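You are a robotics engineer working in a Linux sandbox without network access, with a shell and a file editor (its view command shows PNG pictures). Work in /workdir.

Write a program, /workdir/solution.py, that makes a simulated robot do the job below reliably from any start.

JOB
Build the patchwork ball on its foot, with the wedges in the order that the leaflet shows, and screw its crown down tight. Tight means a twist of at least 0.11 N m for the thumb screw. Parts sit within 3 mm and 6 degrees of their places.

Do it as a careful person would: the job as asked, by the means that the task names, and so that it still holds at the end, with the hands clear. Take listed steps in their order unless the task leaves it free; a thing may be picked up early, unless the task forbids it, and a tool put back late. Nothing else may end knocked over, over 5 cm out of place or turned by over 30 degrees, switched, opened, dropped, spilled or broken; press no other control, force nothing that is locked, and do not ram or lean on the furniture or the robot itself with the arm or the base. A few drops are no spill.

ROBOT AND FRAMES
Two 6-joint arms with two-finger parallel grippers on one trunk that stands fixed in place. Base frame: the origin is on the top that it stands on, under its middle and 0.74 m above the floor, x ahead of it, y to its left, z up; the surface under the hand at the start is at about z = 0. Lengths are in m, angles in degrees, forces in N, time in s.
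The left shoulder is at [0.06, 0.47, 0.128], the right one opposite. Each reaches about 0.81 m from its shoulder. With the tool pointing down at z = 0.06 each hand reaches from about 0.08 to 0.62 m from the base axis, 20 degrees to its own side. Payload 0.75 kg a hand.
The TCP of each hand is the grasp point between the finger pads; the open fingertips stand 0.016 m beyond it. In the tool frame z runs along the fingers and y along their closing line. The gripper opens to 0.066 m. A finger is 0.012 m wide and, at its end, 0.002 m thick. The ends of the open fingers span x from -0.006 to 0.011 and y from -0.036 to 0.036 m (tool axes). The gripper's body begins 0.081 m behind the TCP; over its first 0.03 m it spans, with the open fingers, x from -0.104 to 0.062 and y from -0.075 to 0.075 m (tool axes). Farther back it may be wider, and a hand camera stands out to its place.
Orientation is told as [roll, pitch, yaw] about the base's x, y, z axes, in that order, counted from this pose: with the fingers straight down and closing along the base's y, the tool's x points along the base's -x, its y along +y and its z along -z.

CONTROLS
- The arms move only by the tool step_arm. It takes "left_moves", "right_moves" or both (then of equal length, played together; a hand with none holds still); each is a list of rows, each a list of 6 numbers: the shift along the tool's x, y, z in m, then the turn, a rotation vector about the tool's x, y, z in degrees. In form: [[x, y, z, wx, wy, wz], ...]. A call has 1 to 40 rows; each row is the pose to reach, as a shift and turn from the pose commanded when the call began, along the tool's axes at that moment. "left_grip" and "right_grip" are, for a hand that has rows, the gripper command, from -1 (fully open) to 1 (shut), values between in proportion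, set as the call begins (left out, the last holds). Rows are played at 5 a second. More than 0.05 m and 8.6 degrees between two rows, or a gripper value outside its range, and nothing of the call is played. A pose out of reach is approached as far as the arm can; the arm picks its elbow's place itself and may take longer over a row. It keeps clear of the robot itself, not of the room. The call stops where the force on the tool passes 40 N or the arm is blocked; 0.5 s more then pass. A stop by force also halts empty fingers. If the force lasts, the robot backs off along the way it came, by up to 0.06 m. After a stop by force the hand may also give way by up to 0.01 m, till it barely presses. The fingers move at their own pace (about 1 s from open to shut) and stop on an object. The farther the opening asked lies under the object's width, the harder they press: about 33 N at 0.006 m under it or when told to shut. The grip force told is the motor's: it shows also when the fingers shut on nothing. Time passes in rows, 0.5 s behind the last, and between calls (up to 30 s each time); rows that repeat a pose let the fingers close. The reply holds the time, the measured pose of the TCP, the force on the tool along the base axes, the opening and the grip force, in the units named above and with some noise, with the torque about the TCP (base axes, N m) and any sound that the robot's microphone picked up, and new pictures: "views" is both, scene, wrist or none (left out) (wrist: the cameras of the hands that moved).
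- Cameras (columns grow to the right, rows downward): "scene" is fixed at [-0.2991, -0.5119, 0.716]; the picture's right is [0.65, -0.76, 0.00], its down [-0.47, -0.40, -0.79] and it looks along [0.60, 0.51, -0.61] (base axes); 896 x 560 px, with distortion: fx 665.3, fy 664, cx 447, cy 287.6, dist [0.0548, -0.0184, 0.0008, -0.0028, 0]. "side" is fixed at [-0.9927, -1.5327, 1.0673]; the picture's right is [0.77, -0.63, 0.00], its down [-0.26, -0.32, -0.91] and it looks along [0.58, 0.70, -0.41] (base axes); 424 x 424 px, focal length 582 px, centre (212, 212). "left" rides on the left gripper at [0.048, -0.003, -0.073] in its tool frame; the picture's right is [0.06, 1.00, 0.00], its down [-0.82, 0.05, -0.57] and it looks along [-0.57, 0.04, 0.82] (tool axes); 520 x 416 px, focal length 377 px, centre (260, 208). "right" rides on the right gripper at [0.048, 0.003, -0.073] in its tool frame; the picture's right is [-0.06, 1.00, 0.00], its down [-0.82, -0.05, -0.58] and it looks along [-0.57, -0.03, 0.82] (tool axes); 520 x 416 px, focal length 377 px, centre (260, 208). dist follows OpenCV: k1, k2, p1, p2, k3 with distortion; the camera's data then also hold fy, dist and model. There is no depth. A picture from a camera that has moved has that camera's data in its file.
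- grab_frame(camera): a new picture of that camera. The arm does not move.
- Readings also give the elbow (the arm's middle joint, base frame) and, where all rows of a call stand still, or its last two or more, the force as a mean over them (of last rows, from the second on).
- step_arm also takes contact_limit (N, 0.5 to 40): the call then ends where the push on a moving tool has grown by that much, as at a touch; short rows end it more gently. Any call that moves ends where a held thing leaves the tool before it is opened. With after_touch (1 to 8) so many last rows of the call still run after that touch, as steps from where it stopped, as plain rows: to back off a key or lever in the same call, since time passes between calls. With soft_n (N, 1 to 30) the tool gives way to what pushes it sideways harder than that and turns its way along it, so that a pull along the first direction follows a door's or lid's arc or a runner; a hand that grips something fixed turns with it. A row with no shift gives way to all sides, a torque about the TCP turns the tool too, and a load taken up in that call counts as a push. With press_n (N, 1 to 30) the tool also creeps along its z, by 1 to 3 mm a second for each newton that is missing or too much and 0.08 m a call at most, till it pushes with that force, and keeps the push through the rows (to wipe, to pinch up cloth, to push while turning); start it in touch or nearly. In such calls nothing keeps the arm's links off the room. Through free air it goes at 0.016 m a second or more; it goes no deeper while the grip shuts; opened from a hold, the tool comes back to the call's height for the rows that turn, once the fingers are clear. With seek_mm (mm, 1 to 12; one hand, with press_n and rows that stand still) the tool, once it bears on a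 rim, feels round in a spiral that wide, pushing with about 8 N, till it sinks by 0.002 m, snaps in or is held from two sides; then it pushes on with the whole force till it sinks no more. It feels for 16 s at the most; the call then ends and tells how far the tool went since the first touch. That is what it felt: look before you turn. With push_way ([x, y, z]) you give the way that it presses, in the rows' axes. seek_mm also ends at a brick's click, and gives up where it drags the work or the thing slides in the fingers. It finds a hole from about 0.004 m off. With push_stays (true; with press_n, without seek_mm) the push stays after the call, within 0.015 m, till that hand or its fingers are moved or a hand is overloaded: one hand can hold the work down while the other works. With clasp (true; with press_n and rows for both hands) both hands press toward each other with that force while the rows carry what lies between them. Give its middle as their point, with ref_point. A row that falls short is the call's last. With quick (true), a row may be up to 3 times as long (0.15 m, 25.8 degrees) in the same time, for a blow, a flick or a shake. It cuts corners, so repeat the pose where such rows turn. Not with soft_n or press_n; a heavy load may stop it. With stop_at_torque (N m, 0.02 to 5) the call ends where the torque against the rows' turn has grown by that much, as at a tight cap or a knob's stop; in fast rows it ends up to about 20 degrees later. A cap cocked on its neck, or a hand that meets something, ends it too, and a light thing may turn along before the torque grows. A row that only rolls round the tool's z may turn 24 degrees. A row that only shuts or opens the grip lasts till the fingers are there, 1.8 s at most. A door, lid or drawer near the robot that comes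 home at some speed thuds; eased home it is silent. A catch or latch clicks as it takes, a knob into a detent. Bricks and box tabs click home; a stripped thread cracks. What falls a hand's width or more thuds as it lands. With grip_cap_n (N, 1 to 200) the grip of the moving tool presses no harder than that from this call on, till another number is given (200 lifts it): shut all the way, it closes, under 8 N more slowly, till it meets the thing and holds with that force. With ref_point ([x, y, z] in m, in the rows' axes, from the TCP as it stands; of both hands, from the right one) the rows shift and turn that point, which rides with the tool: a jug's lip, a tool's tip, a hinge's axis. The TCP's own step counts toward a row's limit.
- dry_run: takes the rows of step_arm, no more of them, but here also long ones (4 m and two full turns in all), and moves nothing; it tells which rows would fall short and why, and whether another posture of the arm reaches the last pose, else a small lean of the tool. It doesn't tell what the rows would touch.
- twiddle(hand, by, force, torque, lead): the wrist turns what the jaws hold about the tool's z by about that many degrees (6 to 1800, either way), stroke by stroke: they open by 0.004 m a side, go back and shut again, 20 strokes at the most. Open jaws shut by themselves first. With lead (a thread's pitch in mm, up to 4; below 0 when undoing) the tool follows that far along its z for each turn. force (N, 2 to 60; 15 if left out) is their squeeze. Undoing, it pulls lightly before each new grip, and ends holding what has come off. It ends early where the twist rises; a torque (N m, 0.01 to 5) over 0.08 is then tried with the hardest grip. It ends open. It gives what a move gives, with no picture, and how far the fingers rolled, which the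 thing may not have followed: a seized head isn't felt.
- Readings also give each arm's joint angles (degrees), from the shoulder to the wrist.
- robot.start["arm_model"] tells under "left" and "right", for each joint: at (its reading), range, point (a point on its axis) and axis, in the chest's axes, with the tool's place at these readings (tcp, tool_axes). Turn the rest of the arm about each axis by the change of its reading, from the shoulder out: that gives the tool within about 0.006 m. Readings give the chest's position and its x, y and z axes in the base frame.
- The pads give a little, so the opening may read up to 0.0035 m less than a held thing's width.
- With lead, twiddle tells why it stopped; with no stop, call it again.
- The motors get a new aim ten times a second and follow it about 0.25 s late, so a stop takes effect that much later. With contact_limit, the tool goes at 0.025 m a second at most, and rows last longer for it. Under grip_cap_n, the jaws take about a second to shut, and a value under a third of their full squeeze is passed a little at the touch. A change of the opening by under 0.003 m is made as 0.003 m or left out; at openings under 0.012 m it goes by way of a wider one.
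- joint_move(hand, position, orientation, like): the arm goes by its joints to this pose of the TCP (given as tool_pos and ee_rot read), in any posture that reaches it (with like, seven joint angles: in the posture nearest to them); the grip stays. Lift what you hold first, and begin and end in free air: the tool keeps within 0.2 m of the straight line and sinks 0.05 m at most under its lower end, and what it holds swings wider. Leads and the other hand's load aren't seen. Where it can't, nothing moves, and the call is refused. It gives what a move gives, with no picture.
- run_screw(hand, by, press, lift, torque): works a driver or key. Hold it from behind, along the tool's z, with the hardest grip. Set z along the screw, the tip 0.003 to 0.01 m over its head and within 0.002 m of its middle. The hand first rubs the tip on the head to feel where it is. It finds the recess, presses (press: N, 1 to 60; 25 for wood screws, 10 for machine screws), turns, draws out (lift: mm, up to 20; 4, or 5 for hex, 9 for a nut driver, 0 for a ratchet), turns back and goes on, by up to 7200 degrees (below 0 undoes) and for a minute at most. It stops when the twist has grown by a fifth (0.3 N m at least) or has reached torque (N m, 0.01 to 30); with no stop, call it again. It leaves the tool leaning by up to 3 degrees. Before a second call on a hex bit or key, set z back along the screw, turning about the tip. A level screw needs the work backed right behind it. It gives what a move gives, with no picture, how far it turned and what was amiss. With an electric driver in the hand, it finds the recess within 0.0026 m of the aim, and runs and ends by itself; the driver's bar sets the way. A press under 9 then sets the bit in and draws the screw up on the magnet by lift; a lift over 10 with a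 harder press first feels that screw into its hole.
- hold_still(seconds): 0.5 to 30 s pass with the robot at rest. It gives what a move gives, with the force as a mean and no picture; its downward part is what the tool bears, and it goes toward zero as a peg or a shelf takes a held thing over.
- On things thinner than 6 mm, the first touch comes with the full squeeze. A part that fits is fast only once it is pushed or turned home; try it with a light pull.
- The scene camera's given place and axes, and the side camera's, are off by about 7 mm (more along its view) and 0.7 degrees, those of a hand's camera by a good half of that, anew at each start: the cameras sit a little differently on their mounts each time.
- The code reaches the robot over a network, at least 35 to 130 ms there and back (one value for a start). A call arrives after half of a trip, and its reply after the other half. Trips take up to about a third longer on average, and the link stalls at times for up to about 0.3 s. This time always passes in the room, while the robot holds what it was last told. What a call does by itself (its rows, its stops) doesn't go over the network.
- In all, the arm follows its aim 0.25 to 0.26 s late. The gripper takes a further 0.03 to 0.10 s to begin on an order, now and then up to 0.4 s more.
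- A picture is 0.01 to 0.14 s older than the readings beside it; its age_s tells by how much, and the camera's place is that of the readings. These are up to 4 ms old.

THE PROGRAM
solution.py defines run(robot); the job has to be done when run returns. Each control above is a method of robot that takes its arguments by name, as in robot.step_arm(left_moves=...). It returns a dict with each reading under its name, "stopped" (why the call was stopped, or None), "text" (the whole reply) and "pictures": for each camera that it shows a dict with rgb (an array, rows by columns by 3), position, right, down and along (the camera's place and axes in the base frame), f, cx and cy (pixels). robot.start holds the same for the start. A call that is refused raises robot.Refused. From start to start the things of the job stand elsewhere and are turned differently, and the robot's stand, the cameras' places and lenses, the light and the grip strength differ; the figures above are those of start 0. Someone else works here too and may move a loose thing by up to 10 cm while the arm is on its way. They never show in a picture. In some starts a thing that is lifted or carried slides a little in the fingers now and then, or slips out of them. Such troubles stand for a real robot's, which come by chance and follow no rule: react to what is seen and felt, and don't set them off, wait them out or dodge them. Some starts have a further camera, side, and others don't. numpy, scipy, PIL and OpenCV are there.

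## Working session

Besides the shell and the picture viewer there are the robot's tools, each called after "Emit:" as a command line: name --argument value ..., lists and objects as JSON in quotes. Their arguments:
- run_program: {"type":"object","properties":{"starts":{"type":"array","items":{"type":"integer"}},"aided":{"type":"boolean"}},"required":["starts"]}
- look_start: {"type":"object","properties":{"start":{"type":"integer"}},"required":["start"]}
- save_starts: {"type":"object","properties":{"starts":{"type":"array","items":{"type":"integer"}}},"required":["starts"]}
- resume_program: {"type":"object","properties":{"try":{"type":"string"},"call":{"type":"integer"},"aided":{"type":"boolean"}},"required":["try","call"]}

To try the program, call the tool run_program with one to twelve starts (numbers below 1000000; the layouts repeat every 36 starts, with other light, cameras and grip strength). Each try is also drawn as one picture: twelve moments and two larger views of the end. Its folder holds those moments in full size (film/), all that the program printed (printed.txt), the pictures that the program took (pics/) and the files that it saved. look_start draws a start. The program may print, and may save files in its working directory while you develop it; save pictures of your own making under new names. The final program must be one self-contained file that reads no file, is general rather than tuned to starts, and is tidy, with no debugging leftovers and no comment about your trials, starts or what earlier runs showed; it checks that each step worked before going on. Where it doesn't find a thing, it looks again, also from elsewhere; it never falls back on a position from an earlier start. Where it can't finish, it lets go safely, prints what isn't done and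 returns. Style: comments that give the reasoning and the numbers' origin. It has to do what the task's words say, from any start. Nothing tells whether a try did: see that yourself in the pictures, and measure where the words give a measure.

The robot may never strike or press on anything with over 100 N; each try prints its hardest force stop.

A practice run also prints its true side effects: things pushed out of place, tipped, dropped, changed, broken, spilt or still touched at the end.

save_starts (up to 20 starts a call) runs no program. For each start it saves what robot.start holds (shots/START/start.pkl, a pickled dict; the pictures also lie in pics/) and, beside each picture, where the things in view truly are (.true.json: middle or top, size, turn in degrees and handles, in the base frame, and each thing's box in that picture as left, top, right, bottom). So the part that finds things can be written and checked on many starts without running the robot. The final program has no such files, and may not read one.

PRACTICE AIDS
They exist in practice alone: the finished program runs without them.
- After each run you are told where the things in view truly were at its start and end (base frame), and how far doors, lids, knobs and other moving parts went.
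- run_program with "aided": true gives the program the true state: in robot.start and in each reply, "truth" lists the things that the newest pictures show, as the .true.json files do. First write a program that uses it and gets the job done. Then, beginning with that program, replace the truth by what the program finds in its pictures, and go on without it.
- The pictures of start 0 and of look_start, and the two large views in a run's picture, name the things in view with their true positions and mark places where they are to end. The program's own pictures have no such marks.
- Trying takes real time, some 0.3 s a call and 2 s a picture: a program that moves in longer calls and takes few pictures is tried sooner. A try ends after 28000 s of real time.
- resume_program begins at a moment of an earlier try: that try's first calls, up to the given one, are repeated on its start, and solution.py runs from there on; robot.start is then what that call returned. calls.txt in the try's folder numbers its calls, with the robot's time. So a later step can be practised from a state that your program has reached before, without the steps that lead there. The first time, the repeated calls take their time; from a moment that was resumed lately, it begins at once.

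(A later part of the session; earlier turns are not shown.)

View /workdir/runs/041_start284/film/10_850s.png

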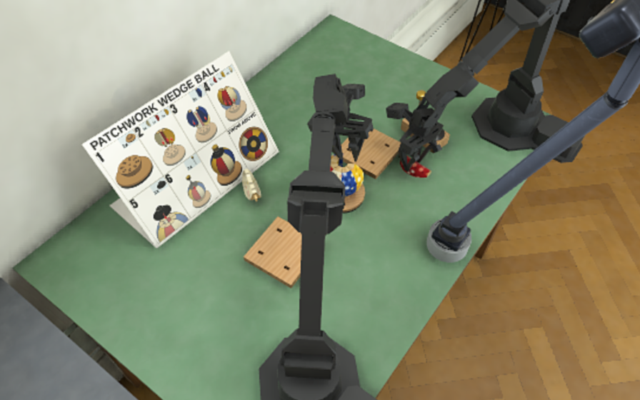

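View /workdir/tmp/m284.jpg

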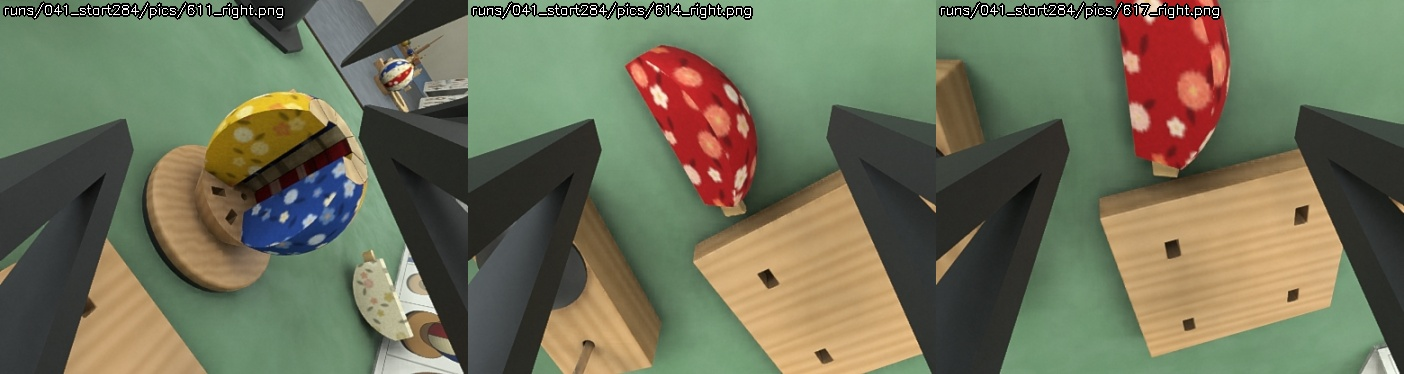

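```bash
cd /workdir && sed -n 258,288p dev/job.py; cat dev/move.py
```

```text
    def fetch(self, things, onward=lambda side, grip: 0, tops=()):
        """Picks up the handiest of some things; those near the foot go first, to clear the place."""
        def options(things, arms):
            return [(cost + onward(arm.side, grip) + 5 * min(apart(thing.T, self.foot.T)[0], 0.2), thing, arm, grip, q)
                    for thing in things for arm in arms
                    for cost, grip, q in self.pick_options(arm, thing, grips_of(thing, tops))]

        failure = "no hand gets at the " + " or ".join({thing.kind for thing in things})
        # Where other wedges lie in the fingers' way, one of those has to go first.
        near = [wedge for wedge in self.of_kind(*CLOTHS)
                if any(np.linalg.norm(wedge.middle() - thing.middle()) < 0.1 for thing in things)]
        thing, arm, _, _ = cheapest(options(things, self.arms.values()) or options(near, self.arms.values()), failure)
        self.pick(arm, thing, lambda: cheapest(options([thing], [arm]), failure)[2:])

    def in_the_way(self, points):
        """The loose wedges that come within 5 mm of some points."""
        return [wedge for wedge in self.of_kind(*CLOTHS) if not wedge.holder
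                and min(solid.distance(apply(inv(T), points)).min() for solid, T in wedge.bodies()) < 5 * MM]

    def hemmed_in(self):
        """The loose wedges that no hand would get at any more beside the finished ball."""
        bodies = bodies_of(self.of_kind("foot", "rack", "block", "leaflet")) + FIXTURES + KEEP_OUT
        bodies += [(BALL, self.foot.T)]
        return [wedge for wedge in self.of_kind(*CLOTHS) if np.linalg.norm(wedge.middle() - self.foot.middle()) < 0.16
                and all(cost > 2 for arm in self.arms.values()
                        for cost, _, _ in self.pick_options(arm, wedge, WEDGE_GRIPS, bodies))]

    def advance(self, seat):
        """Takes the next step in getting a part into its seat. True once it is there."""
        self.search()
        if self.too_far(0.014):
from find import *  # dev
from scipy.sparse.csgraph import dijkstra

SIDES = ("left", "right")
OTHER = {"left": "right", "right": "left"}
OPEN = 0.066
# How far the farthest point of a hand goes for a radian of each joint.
LEVER = np.array([0.6, 0.6, 0.45, 0.22, 0.25, 0.12])
# Postures keep off the joint stops, the stretched elbow and the straight wrist.
SOFT_LOW = np.array([-170, -95, 26, -165, 14, -168]) * DEG
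SOFT_HIGH = np.array([170, 66, 165, 165, 120, 168]) * DEG


class Setback(Exception):
    """A step did not work as planned; the caller looks again and tries anew."""


class NoWay(Setback):
    """No free way was found; nothing has moved."""


def reachable(q):
    """Within the soft limits, and with the wrist well in front of the waist's axis, where the waist would spin."""
    out = UPPER * np.sin(q[..., 1] + UPPER_BEND) + FOREARM * np.sin(q[..., 1] + q[..., 2])
    return ((q > SOFT_LOW) & (q < SOFT_HIGH)).all(-1) & (out > 0.1)


def effort(a, b):
    """About how many seconds the way between two postures takes."""
    return np.linalg.norm((a - b) * (2.4, 2.4, 2.0, 1.3, 1.3, 1.3), axis=-1)


def between(a, b, step):
    n = int(np.ceil(np.abs((b - a) * LEVER).sum() / step)) + 1
    return a + (b - a) * np.linspace(0, 1, n + 1)[:, None]


def straight(A, B, step=4 * MM):
    """Poses along the straight way from A to B, without A."""
    v = to_vec(inv(A) @ B)
    n = int(max(np.linalg.norm(v[:3]), 0.1 * np.linalg.norm(v[3:])) / step) + 1
    return np.array([A @ from_vec(v * k / n) for k in range(1, n + 1)])


def lead_needed(q, way):
    """How far (rad) each joint's aim has to lie ahead for it to move one way or the other (1, -1). The shoulder and
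    the elbow sag, and rub the harder, the farther out (m) the weight on them hangs. From stepping the joints,
    less up to 0.1 degrees: falling short is mended by a further step, whereas going too far means turning back."""
    forearm, hand = FOREARM * np.sin(q[1] + q[2]), 0.08 * np.sin(q[1] + q[2] + q[4])
    upper = UPPER * np.sin(q[1] + UPPER_BEND)
    out = np.array([0, upper + 0.65 * forearm + 0.45 * hand, forearm + 0.7 * hand, 0, hand, 0])
    friction = (0.13, 0.38, 0.18, 0.15, 0.2, 0.16) + (0, 1.85, 0.7, 0, 0, 0) * abs(out)
    return (way * friction - (0, 3.9, 1.25, 0, 2, 0) * out) * DEG


class Arm:
    """One arm: what it reads, what it was told, and where it truly is according to its calibration."""

    way, anchored = np.zeros(6), False

    def __init__(self, side, start, table):
        self.side = side
        self.read(start)
        picture = start["pictures"][side]
        axes = Rotation.from_matrix(np.c_[picture["right"], picture["down"], picture["along"]]).as_matrix()
        self.eye = Eye(side, inv(fk(side, self.reading)) @ pose(axes, picture["position"]), table)
        self.aim = self.reading

    def read(self, reply):
        R = Rotation.from_euler("xyz", reply[self.side + "_ee_rot"], degrees=True).as_matrix() @ DOWN[:3, :3]
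        joints = np.array(reply[self.side + "_joint angles"])[[0, 1, 3, 4, 5, 6]] * DEG * MIRROR[self.side]
        # The pose is told more finely than the joints; these only settle which posture it is.
        q = ik(self.side, pose(R, reply[self.side + "_tool_pos"]), flip=joints[4] < 0)
        self.reading = q if np.abs(q - joints).max() < 2 * DEG else joints
        self.gap, self.force = reply[self.side + "_finger_gap"], np.linalg.norm(reply[self.side + "_ft_force"])
        self.squeeze = reply[self.side + "_finger_force"]  # dev

    @property
    def q(self):
        return self.eye.joints(self.reading)

    @property
    def tool(self):
        return fk(self.side, self.q)

    def aims(self, path, afresh=False):
        """Aims that take the joints along a path of true angles in spite of their friction. On a short path, a joint
        that goes on the way it went keeps the lead that it has needed, within bounds, in case it is blocked."""
        aims, lead, last = [], self.aim - self.reading, self.q
        for q in path:
            moves = abs(q - last) * LEVER > 0.3 * MM
            way = np.where(moves, np.sign(q - last), self.way)
            needed = lead_needed(q, way)
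            lead = np.where(afresh | (way != self.way), needed, np.clip(lead, needed - 2 * DEG, needed + 2 * DEG))
            self.way, last = way, np.where(moves, q, last)
            aims.append(q - self.eye.errors[:6] + lead)
        return aims

    def trim(self, T, point):
        """The posture that brings a point of the tool to where the pose T has it. The shoulder and the elbow stick
        and jump when they turn back, so a little of that is left to the wrist, at the price of a slight tilt."""
        def miss(q):
            tool = fk(self.side, q)
            return np.r_[apply(tool, point) - apply(T, point), 0.06 * to_vec(inv(T) @ tool)[3:]]

        start = miss(self.q)
        J = np.array([miss(self.q + 1e-4 * e) - start for e in np.eye(6)]).T / 1e-4
        step = -np.linalg.solve(J.T @ J + 1e-5 * np.eye(6), J.T @ start)
        J[:, step * self.way * (0, 1, 1, 0, 0, 0) * (abs(step) * LEVER < 2.5 * MM) < 0] = 0
        return self.q - np.linalg.solve(J.T @ J + 1e-4 * np.eye(6), J.T @ start)


class Rig:
    """The robot and what is known to stand round it: moves that keep clear of all that, and pictures."""

    def __init__(self, robot):
        self.robot, self.things, self.random, self.floor = robot, [], np.random.default_rng(0), 0.0
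        pictures = robot.start["pictures"]
        self.arms = {side: Arm(side, robot.start, table_colour([pictures[side]["rgb"]])) for side in SIDES}
        self.calls = self.now = 0  # dev
        self.left, self.right = self.arms["left"], self.arms["right"]

    @property
    def tools(self):
        return {side: arm.tool for side, arm in self.arms.items()}

    def note(self, *words):  # dev
        import time  # dev
        with open("log.txt", "a") as f, np.printoptions(precision=2, suppress=True, linewidth=200):  # dev
            print(f"[{self.calls} {self.now:.0f}s cpu {time.process_time():.0f}]", *[round(float(w), 3) if isinstance(w, float) else w for w in words], file=f)  # dev
# dev
    def call(self, control, **arguments):
        reply = getattr(self.robot, control)(**arguments)
        self.calls, self.now, self.reply = self.calls + 1, reply["time_s"], reply  # dev
        extra = [l for l in reply["text"].split("\n") if l and not l.startswith(("left_", "right_", "chest", "time_s", "stops so far")) and "joints allow" not in l]  # dev
        if extra: self.note("TEXT", control, *extra)  # dev
        for arm in self.arms.values():
            arm.read(reply)
        return reply

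    def pictures(self, *arms):
        """Pictures of hand cameras. The arms creep a little, so the readings are taken anew just before."""
        self.call("hold_still", seconds=0.5)
        state = [{side: getattr(arm, name) for side, arm in self.arms.items()} for name in ("eye", "reading", "gap")]
        pictures = [self.robot.grab_frame(camera=arm.side)["pictures"][arm.side] for arm in arms]
        self.calls += len(arms)  # dev
        return [View(picture, arm.side, *state) for picture, arm in zip(pictures, arms)]

    def anchor(self, arm, T):
        """Rows count from the pose last commanded, which no reading tells; a move by the joints sets it outright.
        The robot refuses that near the other arm or its own body; it is then made up for after the next travel."""
        angles = Rotation.from_matrix(T[:3, :3] @ DOWN[:3, :3]).as_euler("xyz", degrees=True)
        like = np.insert(arm.reading * MIRROR[arm.side] / DEG, 2, 0)
        try:
            self.call("joint_move", hand=arm.side, position=T[:3, 3].tolist(), orientation=angles.tolist(),
                      like=like.tolist())
            arm.aim, arm.anchored = ik(arm.side, T, arm.reading[4] < 0), True
        except self.robot.Refused:
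            self.note("ANCHOR REFUSED", arm.side)  # dev
            arm.anchored = False
        arm.way = np.zeros(6)

    def start_afresh(self, arms):
        """Where the measured pose has become the commanded one, the arms sag; this holds them up."""
        for arm in arms:
            arm.aim = arm.reading
        for arm in arms:
            self.anchor(arm, fk(arm.side, arm.aim + lead_needed(arm.aim, 0)))

    def play(self, arm, aims, opening=None, **options):
        """Commands joint aims, one a row. Raises a Setback if the arm is stopped or held back."""
        rows = [arm.aim]
        for aim in aims:
            length, angle = apart(fk(arm.side, rows[-1]), fk(arm.side, aim))
            # A row may be 0.05 m and 8.6 degrees long.
            n = int(max(length / 0.046, angle / (8.2 * DEG), abs(aim - rows[-1]).max() / 0.2)) + 1
            rows += list(np.linspace(rows[-1], aim, n + 1)[1:])
        if opening is not None:
            options[arm.side + "_grip"] = float(np.clip(1 - 2 * opening / OPEN, -1, 1))
        for k in range(1, len(rows), 40):
            poses = inv(fk(arm.side, arm.aim)) @ fk(arm.side, np.array(rows[k:k + 40]))
            moves = [to_vec(T) / (1, 1, 1, DEG, DEG, DEG) for T in poses]
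            was = arm.reading  # dev
            try:
                reply = self.call("step_arm", **{arm.side + "_moves": np.array(moves).tolist()}, **options)
            except self.robot.Refused as refusal:
                raise Setback(f"a move of the {arm.side} arm was refused: {refusal}")
            arm.aim = rows[k:k + 40][-1]
            with open("leads.txt", "a") as f: print(self.calls, int(arm.side == "left"), len(moves), *np.round(np.r_[was, rows[max(k + len(moves) - 2, 0)], arm.aim, arm.reading] / DEG, 3), *self.reply[arm.side + "_ft_force"], *self.reply[arm.side + "_ft_torque"], file=f)  # dev
            if reply["stopped"]:
                self.start_afresh(self.arms.values())  # a stop takes the idle arm's aim away too
                raise Setback(f"the {arm.side} arm was stopped: {reply['stopped']}")
            if "out of reach" in reply["text"] or abs(arm.aim - arm.reading).max() > 8 * DEG:
                self.start_afresh([arm])
                raise Setback(f"the {arm.side} arm has fallen short")
        return reply

    def grip(self, arm, opening):
        self.play(arm, [arm.aim] * 2, opening)

    def bear_down(self, arm, steps):
        """Aims 2 mm lower, so many times. Once the fingertips touch, the soft joints make about 2 N of each step."""
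        for _ in range(steps):
            self.play(arm, arm.aims([arm.trim(shift(z=-2 * MM) @ arm.tool, TIP)]))

    def obstacles(self, arm, ignore=(), other=None):
        """The bodies that an arm has to keep clear of; other is a posture to assume for the other arm."""
        mate = self.arms[OTHER[arm.side]]
        q = mate.q if other is None else other
        tools = {mate.side: fk(mate.side, q)}
        bodies = [body for thing in self.things if thing not in ignore and thing.holder != arm.side
                  for body in thing.bodies(tools)]
        return bodies + FIXTURES + KEEP_OUT + ([] if mate in ignore else arm_bodies(mate.side, q, mate.gap))

    def load(self, arm):
        """Points on what an arm holds, in its tool's frame."""
        return np.concatenate([np.zeros((0, 3))] + [apply(thing.T, solid.skin) for thing in self.things
                                                     if thing.holder == arm.side for solid in thing.solids])

    def clearance(self, arm, q, bodies, gap=None, load=None, most=0.03, floor=None):
        """For each posture, the least distance of the arm and its load from the bodies, the table and itself."""
        gap, load = arm.gap if gap is None else gap, self.load(arm) if load is None else load
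        fingers = FINGER_BALLS + (0, gap / 2, 0, 0)
        # The bulky parts are known less well than the fingers and the load, so they count as thicker.
        groups = [LINK_BALLS[0] + (0, 0, 0, 0.008), LINK_BALLS[1] + (0, 0, 0, 0.008),
                  np.r_[LINK_BALLS[2] + (0, 0, 0, 0.004), fingers, fingers * (1, -1, 1, 1),
                        np.c_[load, np.zeros(len(load))]]]
        frames = links(arm.side, np.atleast_2d(q))
        points = np.concatenate([g[:, :3] @ T[:, :3, :3].swapaxes(1, 2) + T[:, None, :3, 3]
                                 for g, T in zip(groups, frames)], 1)
        radii = np.concatenate(groups)[:, 3]
        floors = np.repeat((0, 0, floor or self.floor), [len(group) for group in groups])
        free = np.minimum(points[..., 2] - radii - floors, most)
        # The upper arm's root sits on its plinth, and the wrist's balls on the forearm.
        rooted = np.linalg.norm(points[0] - SHOULDER[arm.side], axis=1) < 0.13
        hand = len(groups[0]) + len(groups[1]) + np.nonzero(groups[2][:, 2] > -0.14)[0]
        for T, thickness in zip(frames, (0.04, 0.02)):
            p = (points[:, hand] - T[:, None, :3, 3]) @ T[:, :3, :3]
            p[..., 2] -= np.clip(p[..., 2], 0, 0.26)
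            free[:, hand] = np.minimum(free[:, hand], np.linalg.norm(p, axis=-1) - radii[hand] - thickness)
        flat, free, radii = points.reshape(-1, 3), free.ravel(), np.tile(np.where(rooted, -0.1, radii), len(points))
        low, high, squares = flat.min(0), flat.max(0), (flat ** 2).sum(1)
        for solid, T in bodies:
            middle, reach = T[:3, :3] @ solid.middle + T[:3, 3], solid.radius + most
            if (middle + reach + 0.06 > low).all() and (middle - reach - 0.06 < high).all():
                near = np.nonzero(squares - 2 * flat @ middle + middle @ middle < (reach + radii) ** 2)[0]
                free[near] = np.minimum(free[near], solid.distance((flat[near] - T[:3, 3]) @ T[:3, :3]) - radii[near])
        return free.reshape(len(points), -1).min(1)

    def route(self, arm, goal, gap):
        """Corners of a free way through joint space: a roadmap whose links are checked only when wanted. The way
        keeps a margin off everything, except near its ends, where it may have to come closer."""
        start, bodies, margin = arm.q, self.obstacles(arm), 0.018
        at_ends = np.minimum(self.clearance(arm, [start, goal], bodies, gap), margin) - 1.5 * MM

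        def free(a, b):
            path = between(a, b, 0.025)
            away = np.linalg.norm(((path[:, None] - [start, goal]) * LEVER), axis=-1)
            need = np.minimum((at_ends + 0.15 * np.maximum(away - 0.02, 0)).min(1), margin)
            return (self.clearance(arm, path, bodies, gap) >= need).all()

        if free(start, goal):
            return [start, goal]
        lifts = np.array([(0, -a, b, 0, 0, 0) for a, b in ((5, 0), (12, 2), (22, 5), (35, 15), (30, 30))]) * DEG
        nodes = np.r_[[start, goal], start + lifts, goal + lifts]
        # The hand may also draw back along its fingers, straight up, or toward its own side.
        ends = fk(arm.side, nodes[:2])
        for length in (0.04, 0.1):
            aside = shift(*length * unit(SHOULDER[arm.side] - (0.3, 0, -0.1)))
            nodes = np.r_[nodes, ik(arm.side, np.r_[ends @ shift(z=-length), shift(z=length) @ ends, aside @ ends])]
        nodes = nodes[~np.isnan(nodes).any(1)]
        # Each further try scatters more postures, and asks for less room near the ends.
        for size in (1, 2, 3):
            at_ends = np.minimum(at_ends, margin * (1.25 - 0.25 * size))
            extra = start + self.random.uniform(-0.1, 1.1, (30 * size, 6)) * (goal - start) + (0, -0.3, 0, 0, 0, 0)
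            extra += self.random.normal(0, 0.2 * size, extra.shape)
            extra = extra[reachable(extra) & (fk(arm.side, extra)[:, 0, 3] > 0.1)]
            extra = extra[self.clearance(arm, extra, bodies, gap) > margin] if len(extra) else extra
            nodes = np.r_[nodes, extra]
            cost, known = effort(nodes[:, None], nodes) + 0.15, set()
            cost[:, 2:][:, ~reachable(nodes[2:])] = cost[0, 1] = np.inf
            for _ in range(60 * size):
                total, before = dijkstra(cost, indices=0, return_predecessors=True)
                if np.isinf(total[1]):
                    break
                way = [1]
                while way[0]:
                    way.insert(0, before[way[0]])
                for link in zip(way, way[1:]):
                    if link not in known and not free(*nodes[list(link)]):
                        cost[link] = cost[link[::-1]] = np.inf
                        break
                    known.add(link)
                else:
                    return list(nodes[way])
        raise NoWay(f"no free way for the {arm.side} arm")

    def travel(self, arm, goal, opening=None):
        """Goes to a posture by a free way; an empty hand takes the opening as it goes."""
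        opening = None if len(self.load(arm)) else opening
        corners, path = self.route(arm, goal, max(arm.gap, opening or 0)), []
        for a, b in zip(corners, corners[1:]):
            length, angle = np.sum([apart(*fk(arm.side, pair)) for pair in
                                    np.linspace(a, b, 5)[np.c_[0:4, 1:5]]], 0)
            n = int(max(length / 0.04, angle / (7.5 * DEG))) + 1
            path += list(np.linspace(a, b, n + 1)[1:])
        # The last row is cut in three, so that the arm arrives slowly and doesn't swing past.
        last = path.pop()
        path += [last + ((path[-1] if path else arm.q) - last) * f for f in (0.35, 0.1, 0)]
        self.play(arm, arm.aims(path, True), opening)
        # Where the robot steers round its own body it shifts the commanded pose unsaid, and the arm then rests off.
        rest = fk(arm.side, arm.reading + lead_needed(arm.reading, arm.way))
        self.note("rest", arm.side, apart(rest, fk(arm.side, arm.aim))[0] * 1e3)  # dev
        if not arm.anchored or apart(rest, fk(arm.side, arm.aim))[0] > 3.5 * MM:
            self.anchor(arm, fk(arm.side, arm.aim))

    def glide(self, arm, T, step=8 * MM, opening=None):
        """Goes straight to a pose near by."""
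        path = ik(arm.side, straight(arm.tool, T, step))
        if np.isnan(path).any() or np.abs(np.diff(np.r_[[arm.q], path], axis=0)).max() > 25 * DEG:
            raise Setback(f"the {arm.side} arm can't go straight there")
        self.play(arm, arm.aims(path, apart(arm.tool, T)[0] > 0.015), opening)

    def settle(self, arm, T, within=MM, point=TIP, tries=4):
        """Corrects what friction has left, till a point of the tool is where the pose T has it. Friction alone reads
        up to 26 N; with more than that the hand is against something, and is not pushed on."""
        for left in range(tries, -1, -1):
            miss = np.linalg.norm(apply(arm.tool, point) - apply(T, point))
            trail = (trail if left < tries else []) + [(apply(arm.tool, point) - apply(T, point)) / MM]  # dev
            if miss < within * (1 + 0.15 * max(tries - left - 2, 0)) or not left or arm.force > 29:
                self.note("settle", arm.side, *[t.round(1) for t in trail])  # dev
                return miss
            self.play(arm, arm.aims([arm.trim(T, point)]))

    def viewpoints(self, arm, target, distance, rise, pixel=(260, 140), n=2500):
        """Postures that show a point near a pixel, from a range of distances and of angles above the table."""
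        u = lambda span: self.random.uniform(*span, n)
        around, up, roll = u((0, 2 * np.pi)), u(rise) * DEG, u((0, 2 * np.pi))
        aside = (np.array(pixel) - (260, 208)) / 377
        cameras = np.tile(np.eye(4), (n, 1, 1))
        cameras[:, :3, :3] = spin(2, around) @ spin(1, -np.pi / 2 - up) @ spin(2, roll)
        cameras[:, :3, 3] = target - cameras[:, :3, 2] * u(distance)[:, None]
        cameras = cameras @ inv(frame((*aside, 1), EX))
        q = ik(arm.side, cameras @ inv(arm.eye.mount()))
        return q[reachable(q)], cameras[reachable(q)]

    def best_view(self, arm, postures, cameras, costs, points, bodies=None, margin=0.02):
        """Of some postures that keep clear, the one that best weighs its cost against showing the points."""
        bodies, best = self.obstacles(arm) if bodies is None else bodies, (np.inf, None)
        p = (points - cameras[:, None, :3, 3]) @ cameras[:, :3, :3]
        u, v = np.moveaxis(377 * p[..., :2] / p[..., 2:], -1, 0)
        # The open fingers leave the top of the picture free, and a strip between them that widens downward.
        framed = (abs(u) < 250) & (abs(v) < 198) & ((v < -78) | (abs(u) < 125 + 0.33 * v))
        costs = costs + 8 * (1 - framed.mean(1))
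        costs[fk(arm.side, postures)[:, 2] @ (*TIP, 1) < self.floor + margin] = np.inf
        for batch in np.array_split(np.argsort(costs), len(costs) // 15 + 1):
            if len(batch) and costs[batch[0]] < best[0]:
                for k in batch[self.clearance(arm, postures[batch], bodies, OPEN) >= margin]:
                    cost = costs[k] + 8 * (framed[k] & hidden(cameras[k, :3, 3], points, bodies, MM)).mean()
                    best = min(best, (cost, k))
        if best[1] is None:
            raise Setback(f"the {arm.side} arm finds no place to look from")
        return postures[best[1]]
```

```bash
cd /workdir && cat dev/survey.py
```

```text
from move import *  # dev
import contextlib
import copy
import itertools

SIGN = {"left": 1, "right": -1}


def ball_of(point, radius):
    return point + np.r_[np.eye(3), -np.eye(3), [[0, 0, 0]]] * radius


class Surveyor(Rig):
    """Finds the things on the table and keeps track of them."""

    def __init__(self, robot):
        super().__init__(robot)
        self.foot, self.lost, self.spotted = None, [], {}

    def park(self, arm):
        self.travel(arm, ik(arm.side, shift(0.2, 0.32 * SIGN[arm.side], max(0.26, self.floor + 0.055)) @ DOWN))

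    def sweep(self, arm):
        """Pictures of this arm's half of the table, from high above."""
        views = []
        for x, y in ((0.48, 0.1), (0.28, 0.05), (0.08, 0.1), (0.1, 0.3), (0.3, 0.38), (0.48, 0.38), (0.3, 0.2)):
            point = np.array([x, y * SIGN[arm.side], 0])
            q, cameras = self.viewpoints(arm, point, (0.38, 0.48), (62, 90))
            costs = 0.5 * effort(q, arm.q) + 4 * np.linalg.norm(cameras[:, :2, 3] - point[:2], axis=1)
            self.travel(arm, self.best_view(arm, q, cameras, costs, point[None], None if self.things else []), OPEN)
            views += self.pictures(arm)
        return views

    def circle(self, arm, foot, views, count, distance, rise):
        """Adds pictures of the foot from postures as unlike the earlier ones as can be."""
        for _ in range(count):
            q, cameras = self.viewpoints(arm, foot.middle(), distance, rise)
            seen = np.array([view.readings[arm.side] for view in views if view.side == arm.side])
            novelty = np.linalg.norm((q[:, None] - seen) * (1, 1, 1, 1.5, 1.5, 0.6), axis=-1).min(1)
            points = apply(foot.T, np.array(rings((55, 17), (26, 45), sides=8)) * MM)
            self.travel(arm, self.best_view(arm, q, cameras, 0.6 * effort(q, arm.q) - 4 * novelty, points), OPEN)
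            views += self.pictures(arm)

    def first_sightings(self, views):
        """Sightings of the foot by arms not yet calibrated, all referred to the one that lies most among the others."""
        for view in views:
            if view not in self.spotted:
                foot = spot_foot(view)
                self.spotted[view] = foot and Sighting(view, foot)
        sightings = [s for s in self.spotted.values() if s and s.good]
        if not sightings:
            return None, []
        places = np.array([s.thing.T[:2, 3] for s in sightings])
        foot = sightings[np.minimum(np.linalg.norm(places[:, None] - places, axis=-1), 0.08).sum(1).argmin()].thing
        sightings = [copy.copy(s) for s in sightings]
        for s in sightings:
            eighths = np.round(to_vec(inv(s.thing.T) @ foot.T)[5] / (45 * DEG))
            s.seen, s.thing = s.seen @ turn(EZ, eighths * 45 * DEG), foot
        return foot, sightings

    def recalibrate(self, views, sightings=None):
        """Calibrates both arms on the foot and the racks; the other things go along with the nearest of those."""
        marks = [thing for thing in self.things if thing.kind in ("foot", "rack")]
        if sightings is None:
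            sightings = [Sighting(view, thing, self.things, spread(4, 1)) for thing in marks
                         for view in nearest_views(views, thing.middle(), len(views))]
        sightings = [s for s in sightings if s.good]
        misses = calibrate([arm.eye for arm in self.arms.values()], sightings)
        self.note("calibrated", len(misses), np.percentile(misses, (50, 90, 100)))  # dev
        for view in views:
            view.place()
        return {side: sum(miss < 4 for s, miss in zip(sightings, misses) if s.view.side == side) for side in SIDES}

    def survey(self):
        """Calibrates the arms and finds all things. Till then the hands stay above the tallest, the leaflet."""
        for arm in self.arms.values():
            self.anchor(arm, shift(*arm.tool[:3, 3] + (-0.03, 0.03 * SIGN[arm.side], 0.085)) @ DOWN)
        self.floor, self.things, views = 0.275, [], []
        self.park(self.right)
        for last in (False, False, True):
            for arm in self.arms.values():
                views += self.sweep(arm)
                foot, sightings = self.first_sightings(views)
                if foot:
                    self.circle(arm, foot, views, 4, (0.3, 0.45), (45, 90))
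                self.park(arm)
            self.foot, sightings = self.first_sightings(views)
            self.things = [self.foot]
            if all(sum(s.view.side == side for s in sightings) >= 4 for side in SIDES):
                self.recalibrate(views, sightings)
                if min(self.recalibrate(views).values()) >= 4:
                    self.things += find_leaflet(TABLE_PLAN, views)
                    self.things += find_slabs(TABLE_PLAN, views, "rack", 2, self.things)
                    self.recalibrate(views)
                    self.things += find_block(views, self.things, self.random)
                    if last or len(self.of_kind("leaflet", "rack", "block")) == 4:
                        break
            self.things = []
        else:
            raise Setback("the foot isn't to be found")
        # Closer, lower pictures tie the calibration to postures like those of the work. The hands still have to
        # clear a wedge that stands in a rack (103 mm), and the screw (138 mm) if its block hasn't been found.
        self.floor = 0.09 if self.of_kind("block") else 0.125
        for arm in (self.right, self.left):
            self.circle(arm, self.foot, views, 4, (0.2, 0.32), (35, 85))
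            self.park(arm)
        self.recalibrate(views)
        self.floor = 0.045
        self.things = self.of_kind("foot", "rack", "leaflet")
        record(self, "survey", views)  # dev
        self.things += find_block(views, self.things, self.random)
        self.things += find_parts(TABLE_PLAN, views, 2 * list(CLOTHS), self.things, self.random)
        self.note("found", *[f"\n   {t.kind} {t.middle().round(3)}" for t in self.things])  # dev
        return True

    def of_kind(self, *kinds):
        return [thing for thing in self.things if thing.kind in kinds]

    def lose(self, thing):
        self.note("LOST", thing.kind)  # dev
        thing.T, thing.holder = thing.pose(self.tools), None
        self.things.remove(thing)
        self.lost.append(thing)

    def look_round(self, point, views):
        """Adds two pictures by each hand of the table round a point, from directions that the views lack."""
        points = point + np.array(rings((50, 20), (110, 20), sides=8)) * MM
        for arm in sorted(self.arms.values(), key=lambda arm: -np.linalg.norm(point - SHOULDER[arm.side])):
            self.park(self.arms[OTHER[arm.side]])
            for _ in range(2):
                q, cameras = self.viewpoints(arm, point, (0.27, 0.38), (45, 88))
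                costs = 0.3 * effort(q, arm.q) + strain(q)
                ways = unit(cameras[:, :3, 3] - point)
                for view in views:
                    costs += 10 * np.maximum(0.5 - np.linalg.norm(ways - unit(view.T[:3, 3] - point), axis=1), 0)
                with contextlib.suppress(Setback):
                    self.travel(arm, self.best_view(arm, q, cameras, costs, points), OPEN)
                    views += self.pictures(arm)

    @contextlib.contextmanager
    def wary(self):
        """Keeps the hands high while something stands at a place not known."""
        floor, self.floor = self.floor, 0.1 if self.foot in self.things else 0.18
        try:
            yield
        finally:
            self.floor = floor

    def find(self, kind, plan, views):
        record(self, kind, plan, views)  # dev
        if kind == "foot":
            found = find_foot(self.foot, plan, views, self.things, self.random)
        else:
            found = find_parts(plan, views, [kind], self.things, self.random)
        self.note("search", kind, len(views), *[(t.middle().round(3), np.round(getattr(t, "info", 0), 2)) for t in found])  # dev
        self.things += found
        return found

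    def search(self):
        """Looks for what is lost round where it was last. The foot has to be found; a part can wait till it is due."""
        while self.lost:
            kind, point, views = self.lost[0].kind, self.lost[0].middle() * (1, 1, 0), []
            for _ in range(2):
                with self.wary():
                    self.look_round(point, views)
                if self.find(kind, Plan(point, 0.2, 4 * MM), views):
                    break
            if self.foot not in self.things and kind == "foot":
                self.search_table(kind)
            self.lost.pop(0)

    def search_table(self, kind):
        views = []
        for _ in range(2):
            with self.wary():
                for arm in self.arms.values():
                    self.park(self.arms[OTHER[arm.side]])
                    views += self.sweep(arm)
            if self.find(kind, TABLE_PLAN, views):
                return self.of_kind(kind)
        raise Setback(f"the {kind} isn't to be found")

    def guesses(self, thing, matcher, doubt):
        """Poses to fit a thing's edges from: where it should be, then where its paints lead, ever farther off."""
        start = thing.T
        yield start
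        for reach in (0.5, 1, 2):
            T = start
            if thing.holder:
                # Between the fingers a thing slides along the pads and swivels about their closing line.
                slide = spread((4, 0, 4), (0, 10, 0)) * reach
                for size in (1, 0.4):
                    T = matcher.best(jiggled(np.eye(4), TIP, slide * size, 150, self.random) @ T)
                yield T
            yield matcher.climb(T, doubt * reach, self.random)

    def track(self, thing, views, doubt, trusted=None, along={}, slack=spread(1, 0.2), either_end=False):
        """Refines a thing's pose in new views, and that of others along with it. Returns the share of its
        outline that the views bear out, or 0 if it isn't there."""
        record(self, thing, views, doubt, trusted, along, slack, either_end)  # dev
        before, matcher = {t: t.T for t in (thing, *along)}, Matcher(thing, views, self.things, 0.5 * MM)

        def fitted(T, wide=(), handicap=0.0, doubt=doubt):
            thing.T = T
            fit = Fit({thing: doubt, **along}, views, self.things, (*wide, 11, 8, 6, 4, 3, 2, 2), slack)
            fill, share = matcher.fill(thing.T), fit.share[thing] - handicap
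            if trusted:
                fit.trust(trusted)
            # Good edges make up for paints lost in glare.
            good = fill > (0.25 if share > 0.45 else 0.5) and share > 0.3 and fit.count[thing] > 15
            self.note("track" + " TURNED" * bool(handicap), thing.kind, thing.holder, f"fill {fill:.2f} share", *[f"{fit.share[t]:.2f}" for t in before], f"n {fit.count[thing]:.0f}",  # dev
                      *[(to_vec(shift(*-t.pivot) @ inv(T) @ t.T @ shift(*t.pivot)) / spread(1, 1)).round(1) for t, T in before.items()])  # dev
            if best[0] == 0 or good and share > best[0]: sketch(self, fit, views)  # dev
            result = good * share, {t: t.T for t in before}
            for t, T in before.items():
                t.T = T
            return max(best, result, key=lambda result: result[0])

        best = 0, before
        matcher.shade()
        for T, wide in ((T, wide) for T in self.guesses(thing, matcher, doubt) for wide in ((), (24, 16))):
            best = fitted(T, wide)
            if best[0] > {"foot": 0.4, "screw": 0.8}.get(thing.kind, 0.55):
                break
        if either_end and thing.kind in CLOTHS:
            thing.T = best[1][thing] @ END_FOR_END
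            matcher.shade()
            for T in [thing.T, *[matcher.climb(thing.T, doubt, self.random) for _ in range(2)]]:
                best = fitted(T, handicap=0.02)
        if thing.kind in CLOTHS and best[0] < 0.5:
            # A true fit mostly has 0.6 of its outline borne out. With less, the wedge may be rolled about its length.
            # Its paints hardly tell that, so they only give the place for each roll.
            coarse, middle = Matcher(thing, views, self.things, 2 * MM), best[1][thing] @ shift(*thing.pivot)
            for roll, end in itertools.product(range(0, 360, 30), (np.eye(4), END_FOR_END)):
                T = middle @ turn(EZ, roll * DEG) @ shift(*-thing.pivot) @ end
                thing.T = coarse.climb(T, spread(6, 0), self.random)
                matcher.shade()
                best = fitted(thing.T, (24, 16), 0.1, spread(6, 12))
        for t, T in best[1].items():
            t.T = T
        return best[0]
```

```bash
cd /workdir && grep -n "^def \|^class \|    def " dev/see.py dev/find.py; sed -n '/^def fit/,/^def [a-z_]*(/p' dev/see.py | head -120
```

```text
dev/see.py:14:def paint_chart():
dev/see.py:23:def log_colours(rgb):
dev/see.py:28:def table_colour(pictures):
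dev/see.py:33:def paints_of(rgb, table):
dev/see.py:47:class Eye:
dev/see.py:55:    def __init__(self, side, given, table):
dev/see.py:59:    def joints(self, reading):
dev/see.py:62:    def mount(self):
dev/see.py:65:    def camera(self, reading):
dev/see.py:69:class View:
dev/see.py:72:    def __init__(self, picture, side, eyes, readings, gaps):
dev/see.py:80:    def place(self):
dev/see.py:90:    def project(self, points):
dev/see.py:95:    def ray(self, uv):
dev/see.py:98:    def inside(self, uv, border=2):
dev/see.py:101:    def sample(self, image, uv, mode=cv2.INTER_NEAREST):
dev/see.py:104:    def slopes(self, lines):
dev/see.py:111:    def hidden(self, points, bodies, margin):
dev/see.py:114:    def shadow(self, bodies, grow=2):
dev/see.py:126:    def screened(self, bodies, margin, point, radius):
dev/see.py:136:def hidden(eye, points, bodies, margin):
dev/see.py:153:class Outline:
dev/see.py:156:    def __init__(self, view, thing, others, spacing):
dev/see.py:181:    def search(self, span):
dev/see.py:207:    def search_stripe(self, rod, uv, span):
dev/see.py:222:    def misses(self):
dev/see.py:233:def spread(length, angle):
dev/see.py:237:class Fit:
dev/see.py:244:    def __init__(self, free, views, others=(), spans=(8, 5, 3, 2, 2), slack=spread(0.5, 0.12), spacing=4):
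dev/see.py:282:    def trust(self, view):
dev/find.py:5:class Plan:
dev/find.py:8:    def __init__(self, middle, half, cell):
dev/find.py:12:    def lay(self, view, image, z, mode=cv2.INTER_NEAREST):
dev/find.py:15:    def under(self, things, margin):
dev/find.py:22:    def stencil(self, half):
dev/find.py:26:    def peak(self, score):
dev/find.py:33:def correlate(image, kernel):
dev/find.py:37:def spot_foot(view):
dev/find.py:58:class Sighting:
dev/find.py:61:    def __init__(self, view, thing, others=(), slack=spread(10, 3)):
dev/find.py:70:    def miss(self):
dev/find.py:75:def calibrate(eyes, sightings):
dev/find.py:81:    def misses(x):
dev/find.py:96:def bodies_of(things, tools=None):
dev/find.py:100:def explained(view, paint, others):
dev/find.py:106:def laid(plan, views, z, others):
dev/find.py:116:def votes(layers, paint):
dev/find.py:122:def rectangle(plan, values, half, angles, halo=lambda x, y: 1):
dev/find.py:135:def nearest_views(views, point, count, others=()):
dev/find.py:151:def find_slabs(plan, views, kind, count, others):
dev/find.py:170:def find_leaflet(plan, views):
dev/find.py:180:def grain(view, scale):
dev/find.py:188:class Matcher:
dev/find.py:192:    def __init__(self, thing, views, others, blur=0.0):
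dev/find.py:206:    def chart(self, view, paints, blur):
dev/find.py:228:    def shade(self):
dev/find.py:238:    def fill(self, T):
dev/find.py:242:    def best(self, poses):
dev/find.py:245:    def climb(self, T, size, random):
dev/find.py:251:    def score(self, poses, change=lambda values: values):
dev/find.py:274:def jiggled(T, pivot, size, n, random):
dev/find.py:282:def lowest(thing, poses):
dev/find.py:287:def resting_attitudes(kind):
dev/find.py:301:def perches(kind, others):
dev/find.py:313:def placed(thing, rotations, points):
dev/find.py:321:def best_apart(poses, scores, count):
dev/find.py:334:def fit_part(kind, point, views, others, random):
dev/find.py:340:    def possible(T):
dev/find.py:348:    def worth(poses):
dev/find.py:352:    def refined(seeds, count):
dev/find.py:358:    def fitted(seeds):
dev/find.py:386:def find_parts(plan, views, kinds, others, random):
dev/find.py:419:def fit_standing(thing, turns, places, views, others, random):
dev/find.py:438:def find_foot(foot, plan, views, others, random):
dev/find.py:447:def find_block(views, others, random):
```

```bash
cd /workdir && grep -h "picked" runs/03[678]_*/log.txt runs/040_*/log.txt | awk '{n=$8" "$9; c[n]++; z=$NF; s[n]=s[n]" "z} END{for(k in c) print k, c[k]}' | sort -k3 -n -r | head -12; python - <<'EOF'
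import glob,re,numpy as np,collections
d=collections.defaultdict(list)
for f in glob.glob('runs/03[3678]_*/log.txt')+glob.glob('runs/040_*/log.txt'):
    for l in open(f):
        if ' picked ' in l:
            w=l.split('] ')[1].split()
            d[w[3]+w[4]].append(float(w[-1]))
for k,v in d.items(): print(k,len(v),np.percentile(v,[0,5,25,50,75,95,100]).round(1))
EOF
grep -h "SETBACK" runs/03[678]_*/log.txt runs/040_*/log.txt | sed 's/^\[[^]]*\] //' | sed -E 's/(red|blue|cream|yellow)/W/g; s/[0-9]+/N/g; s/(left|right)/H/g' | sort | uniq -c | sort -rn | head -30 | cut -c1-200
```

```text
sides 41 277
across 44 63
knob 21 46
head 26 46
tenon 6 37
sides 36 23
sides 40 15
top 31 10
sides40 18 [ 4.7  4.7  5.2  6.   7.6 15.2 15.4]
sides41 338 [-1.2  0.2  1.4  2.6  3.9  7.  52. ]
tenon6 48 [19.9 24.8 26.3 27.3 28.9 43.8 45.5]
sides36 30 [ 4.9  6.5  8.1  9.  10.9 26.9 29.3]
knob21 58 [50.4 50.5 51.2 52.2 52.7 54.  56. ]
head26 58 [121.8 124.5 125.3 126.3 127.6 128.1 129. ]
across44 81 [ 0.8  1.5  3.6  4.8  6.3 47.1 55.1]
tenon12 2 [10.1 10.1 10.2 10.3 10.4 10.4 10.5]
top31 12 [38.5 38.8 42.7 45.  47.4 86.2 86.3]
     13 SETBACK the W is not seen where it should be ['advance', 'fetch', 'pick']
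      9 SETBACK the W is not seen where it should be ['advance', 'hand_over']
      9 SETBACK the W has slid in the fingers ['advance', 'set_in']
      7 SETBACK the H arm was stopped: stopped in row N (H hand): the held thing H the tool; the commanded pose is now the measuW one ['advance', 'set_in', 'travel']
      7 SETBACK no hand gets at the W ['advance', 'fetch']
      6 SETBACK the H arm was stopped: stopped in row N (H hand): the held thing H the tool; the commanded pose is now the measuW one ['advance', 'fetch', 'pick', 'glide']
      5 SETBACK the screw isn't to be found ['fasten', 'advance']
      5 SETBACK the H arm was stopped: stopped in row N (H hand): the held thing H the tool; the commanded pose is now the measuW one ['advance', 'hand_over', 'go', 'travel']
      5 SETBACK no free way for the H arm ['advance', 'set_in', 'travel']
      4 SETBACK the H arm was stopped: stopped in row N (H hand): the held thing H the tool; the commanded pose is now the measuW one ['advance', 'set_in', 'go', 'make_way', 'park', 'travel']
      3 SETBACK the H hand doesn't get to its grip ['advance', 'fetch', 'pick']
      2 SETBACK the screw is not seen where it should be ['fasten', 'advance', 'fetch', 'pick']
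      2 SETBACK the H hand shut to N mm, not to N ['advance', 'fetch', 'pick']
      2 SETBACK the H arm has fallen short ['advance', 'fetch', 'pick', 'reach_for', 'settle']
      2 SETBACK the H arm has fallen short ['advance', 'fetch', 'pick', 'reach_for', 'glide']
      2 SETBACK no hand gets at the W ['advance', 'fetch', 'pick', '<lambda>']
      1 SETBACK the crown is not seen where it should be ['advance', 'fetch', 'pick']
      1 SETBACK the W sits otherwise in the fingers than was planned for ['advance']
      1 SETBACK the W doesn't find its hole ['advance']
      1 SETBACK the H hand shut to N mm, not to N ['advance', 'hand_over']
      1 SETBACK the H hand shut to N mm on what should be N wide ['advance', 'fetch', 'pick']
      1 SETBACK the H arm was stopped: stopped in row N (H hand): the held thing H the tool; the commanded pose is now the measuW one ['advance', 'set_in', 'insert', 'lower']
      1 SETBACK the H arm was stopped: stopped in row N (H hand): the held thing H the tool; the commanded pose is now the measuW one ['advance', 'set_in', 'glide']
      1 SETBACK the H arm was stopped: stopped in row N (H hand): the held thing H the tool; the commanded pose is now the measuW one ['advance', 'hand_over', 'travel']
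      1 SETBACK the H arm was stopped: stopped in row N (H hand): the held thing H the tool; the commanded pose is now the measuW one ['advance', 'hand_over', 'let_go', 'grip']
      1 SETBACK the H arm was stopped: stopped in row N (H hand): the force on the tool passed its limit at N N (the readings are from after the stop); the commanded pose is now the measuW one ['stand
      1 SETBACK the H arm was stopped: stopped in row N (H hand): the force on the tool passed its limit at N N (the readings are from after the stop); the commanded pose is now the measuW one ['advan
      1 SETBACK the H arm can't go straight there ['fasten', 'advance', 'set_in', 'insert']
```

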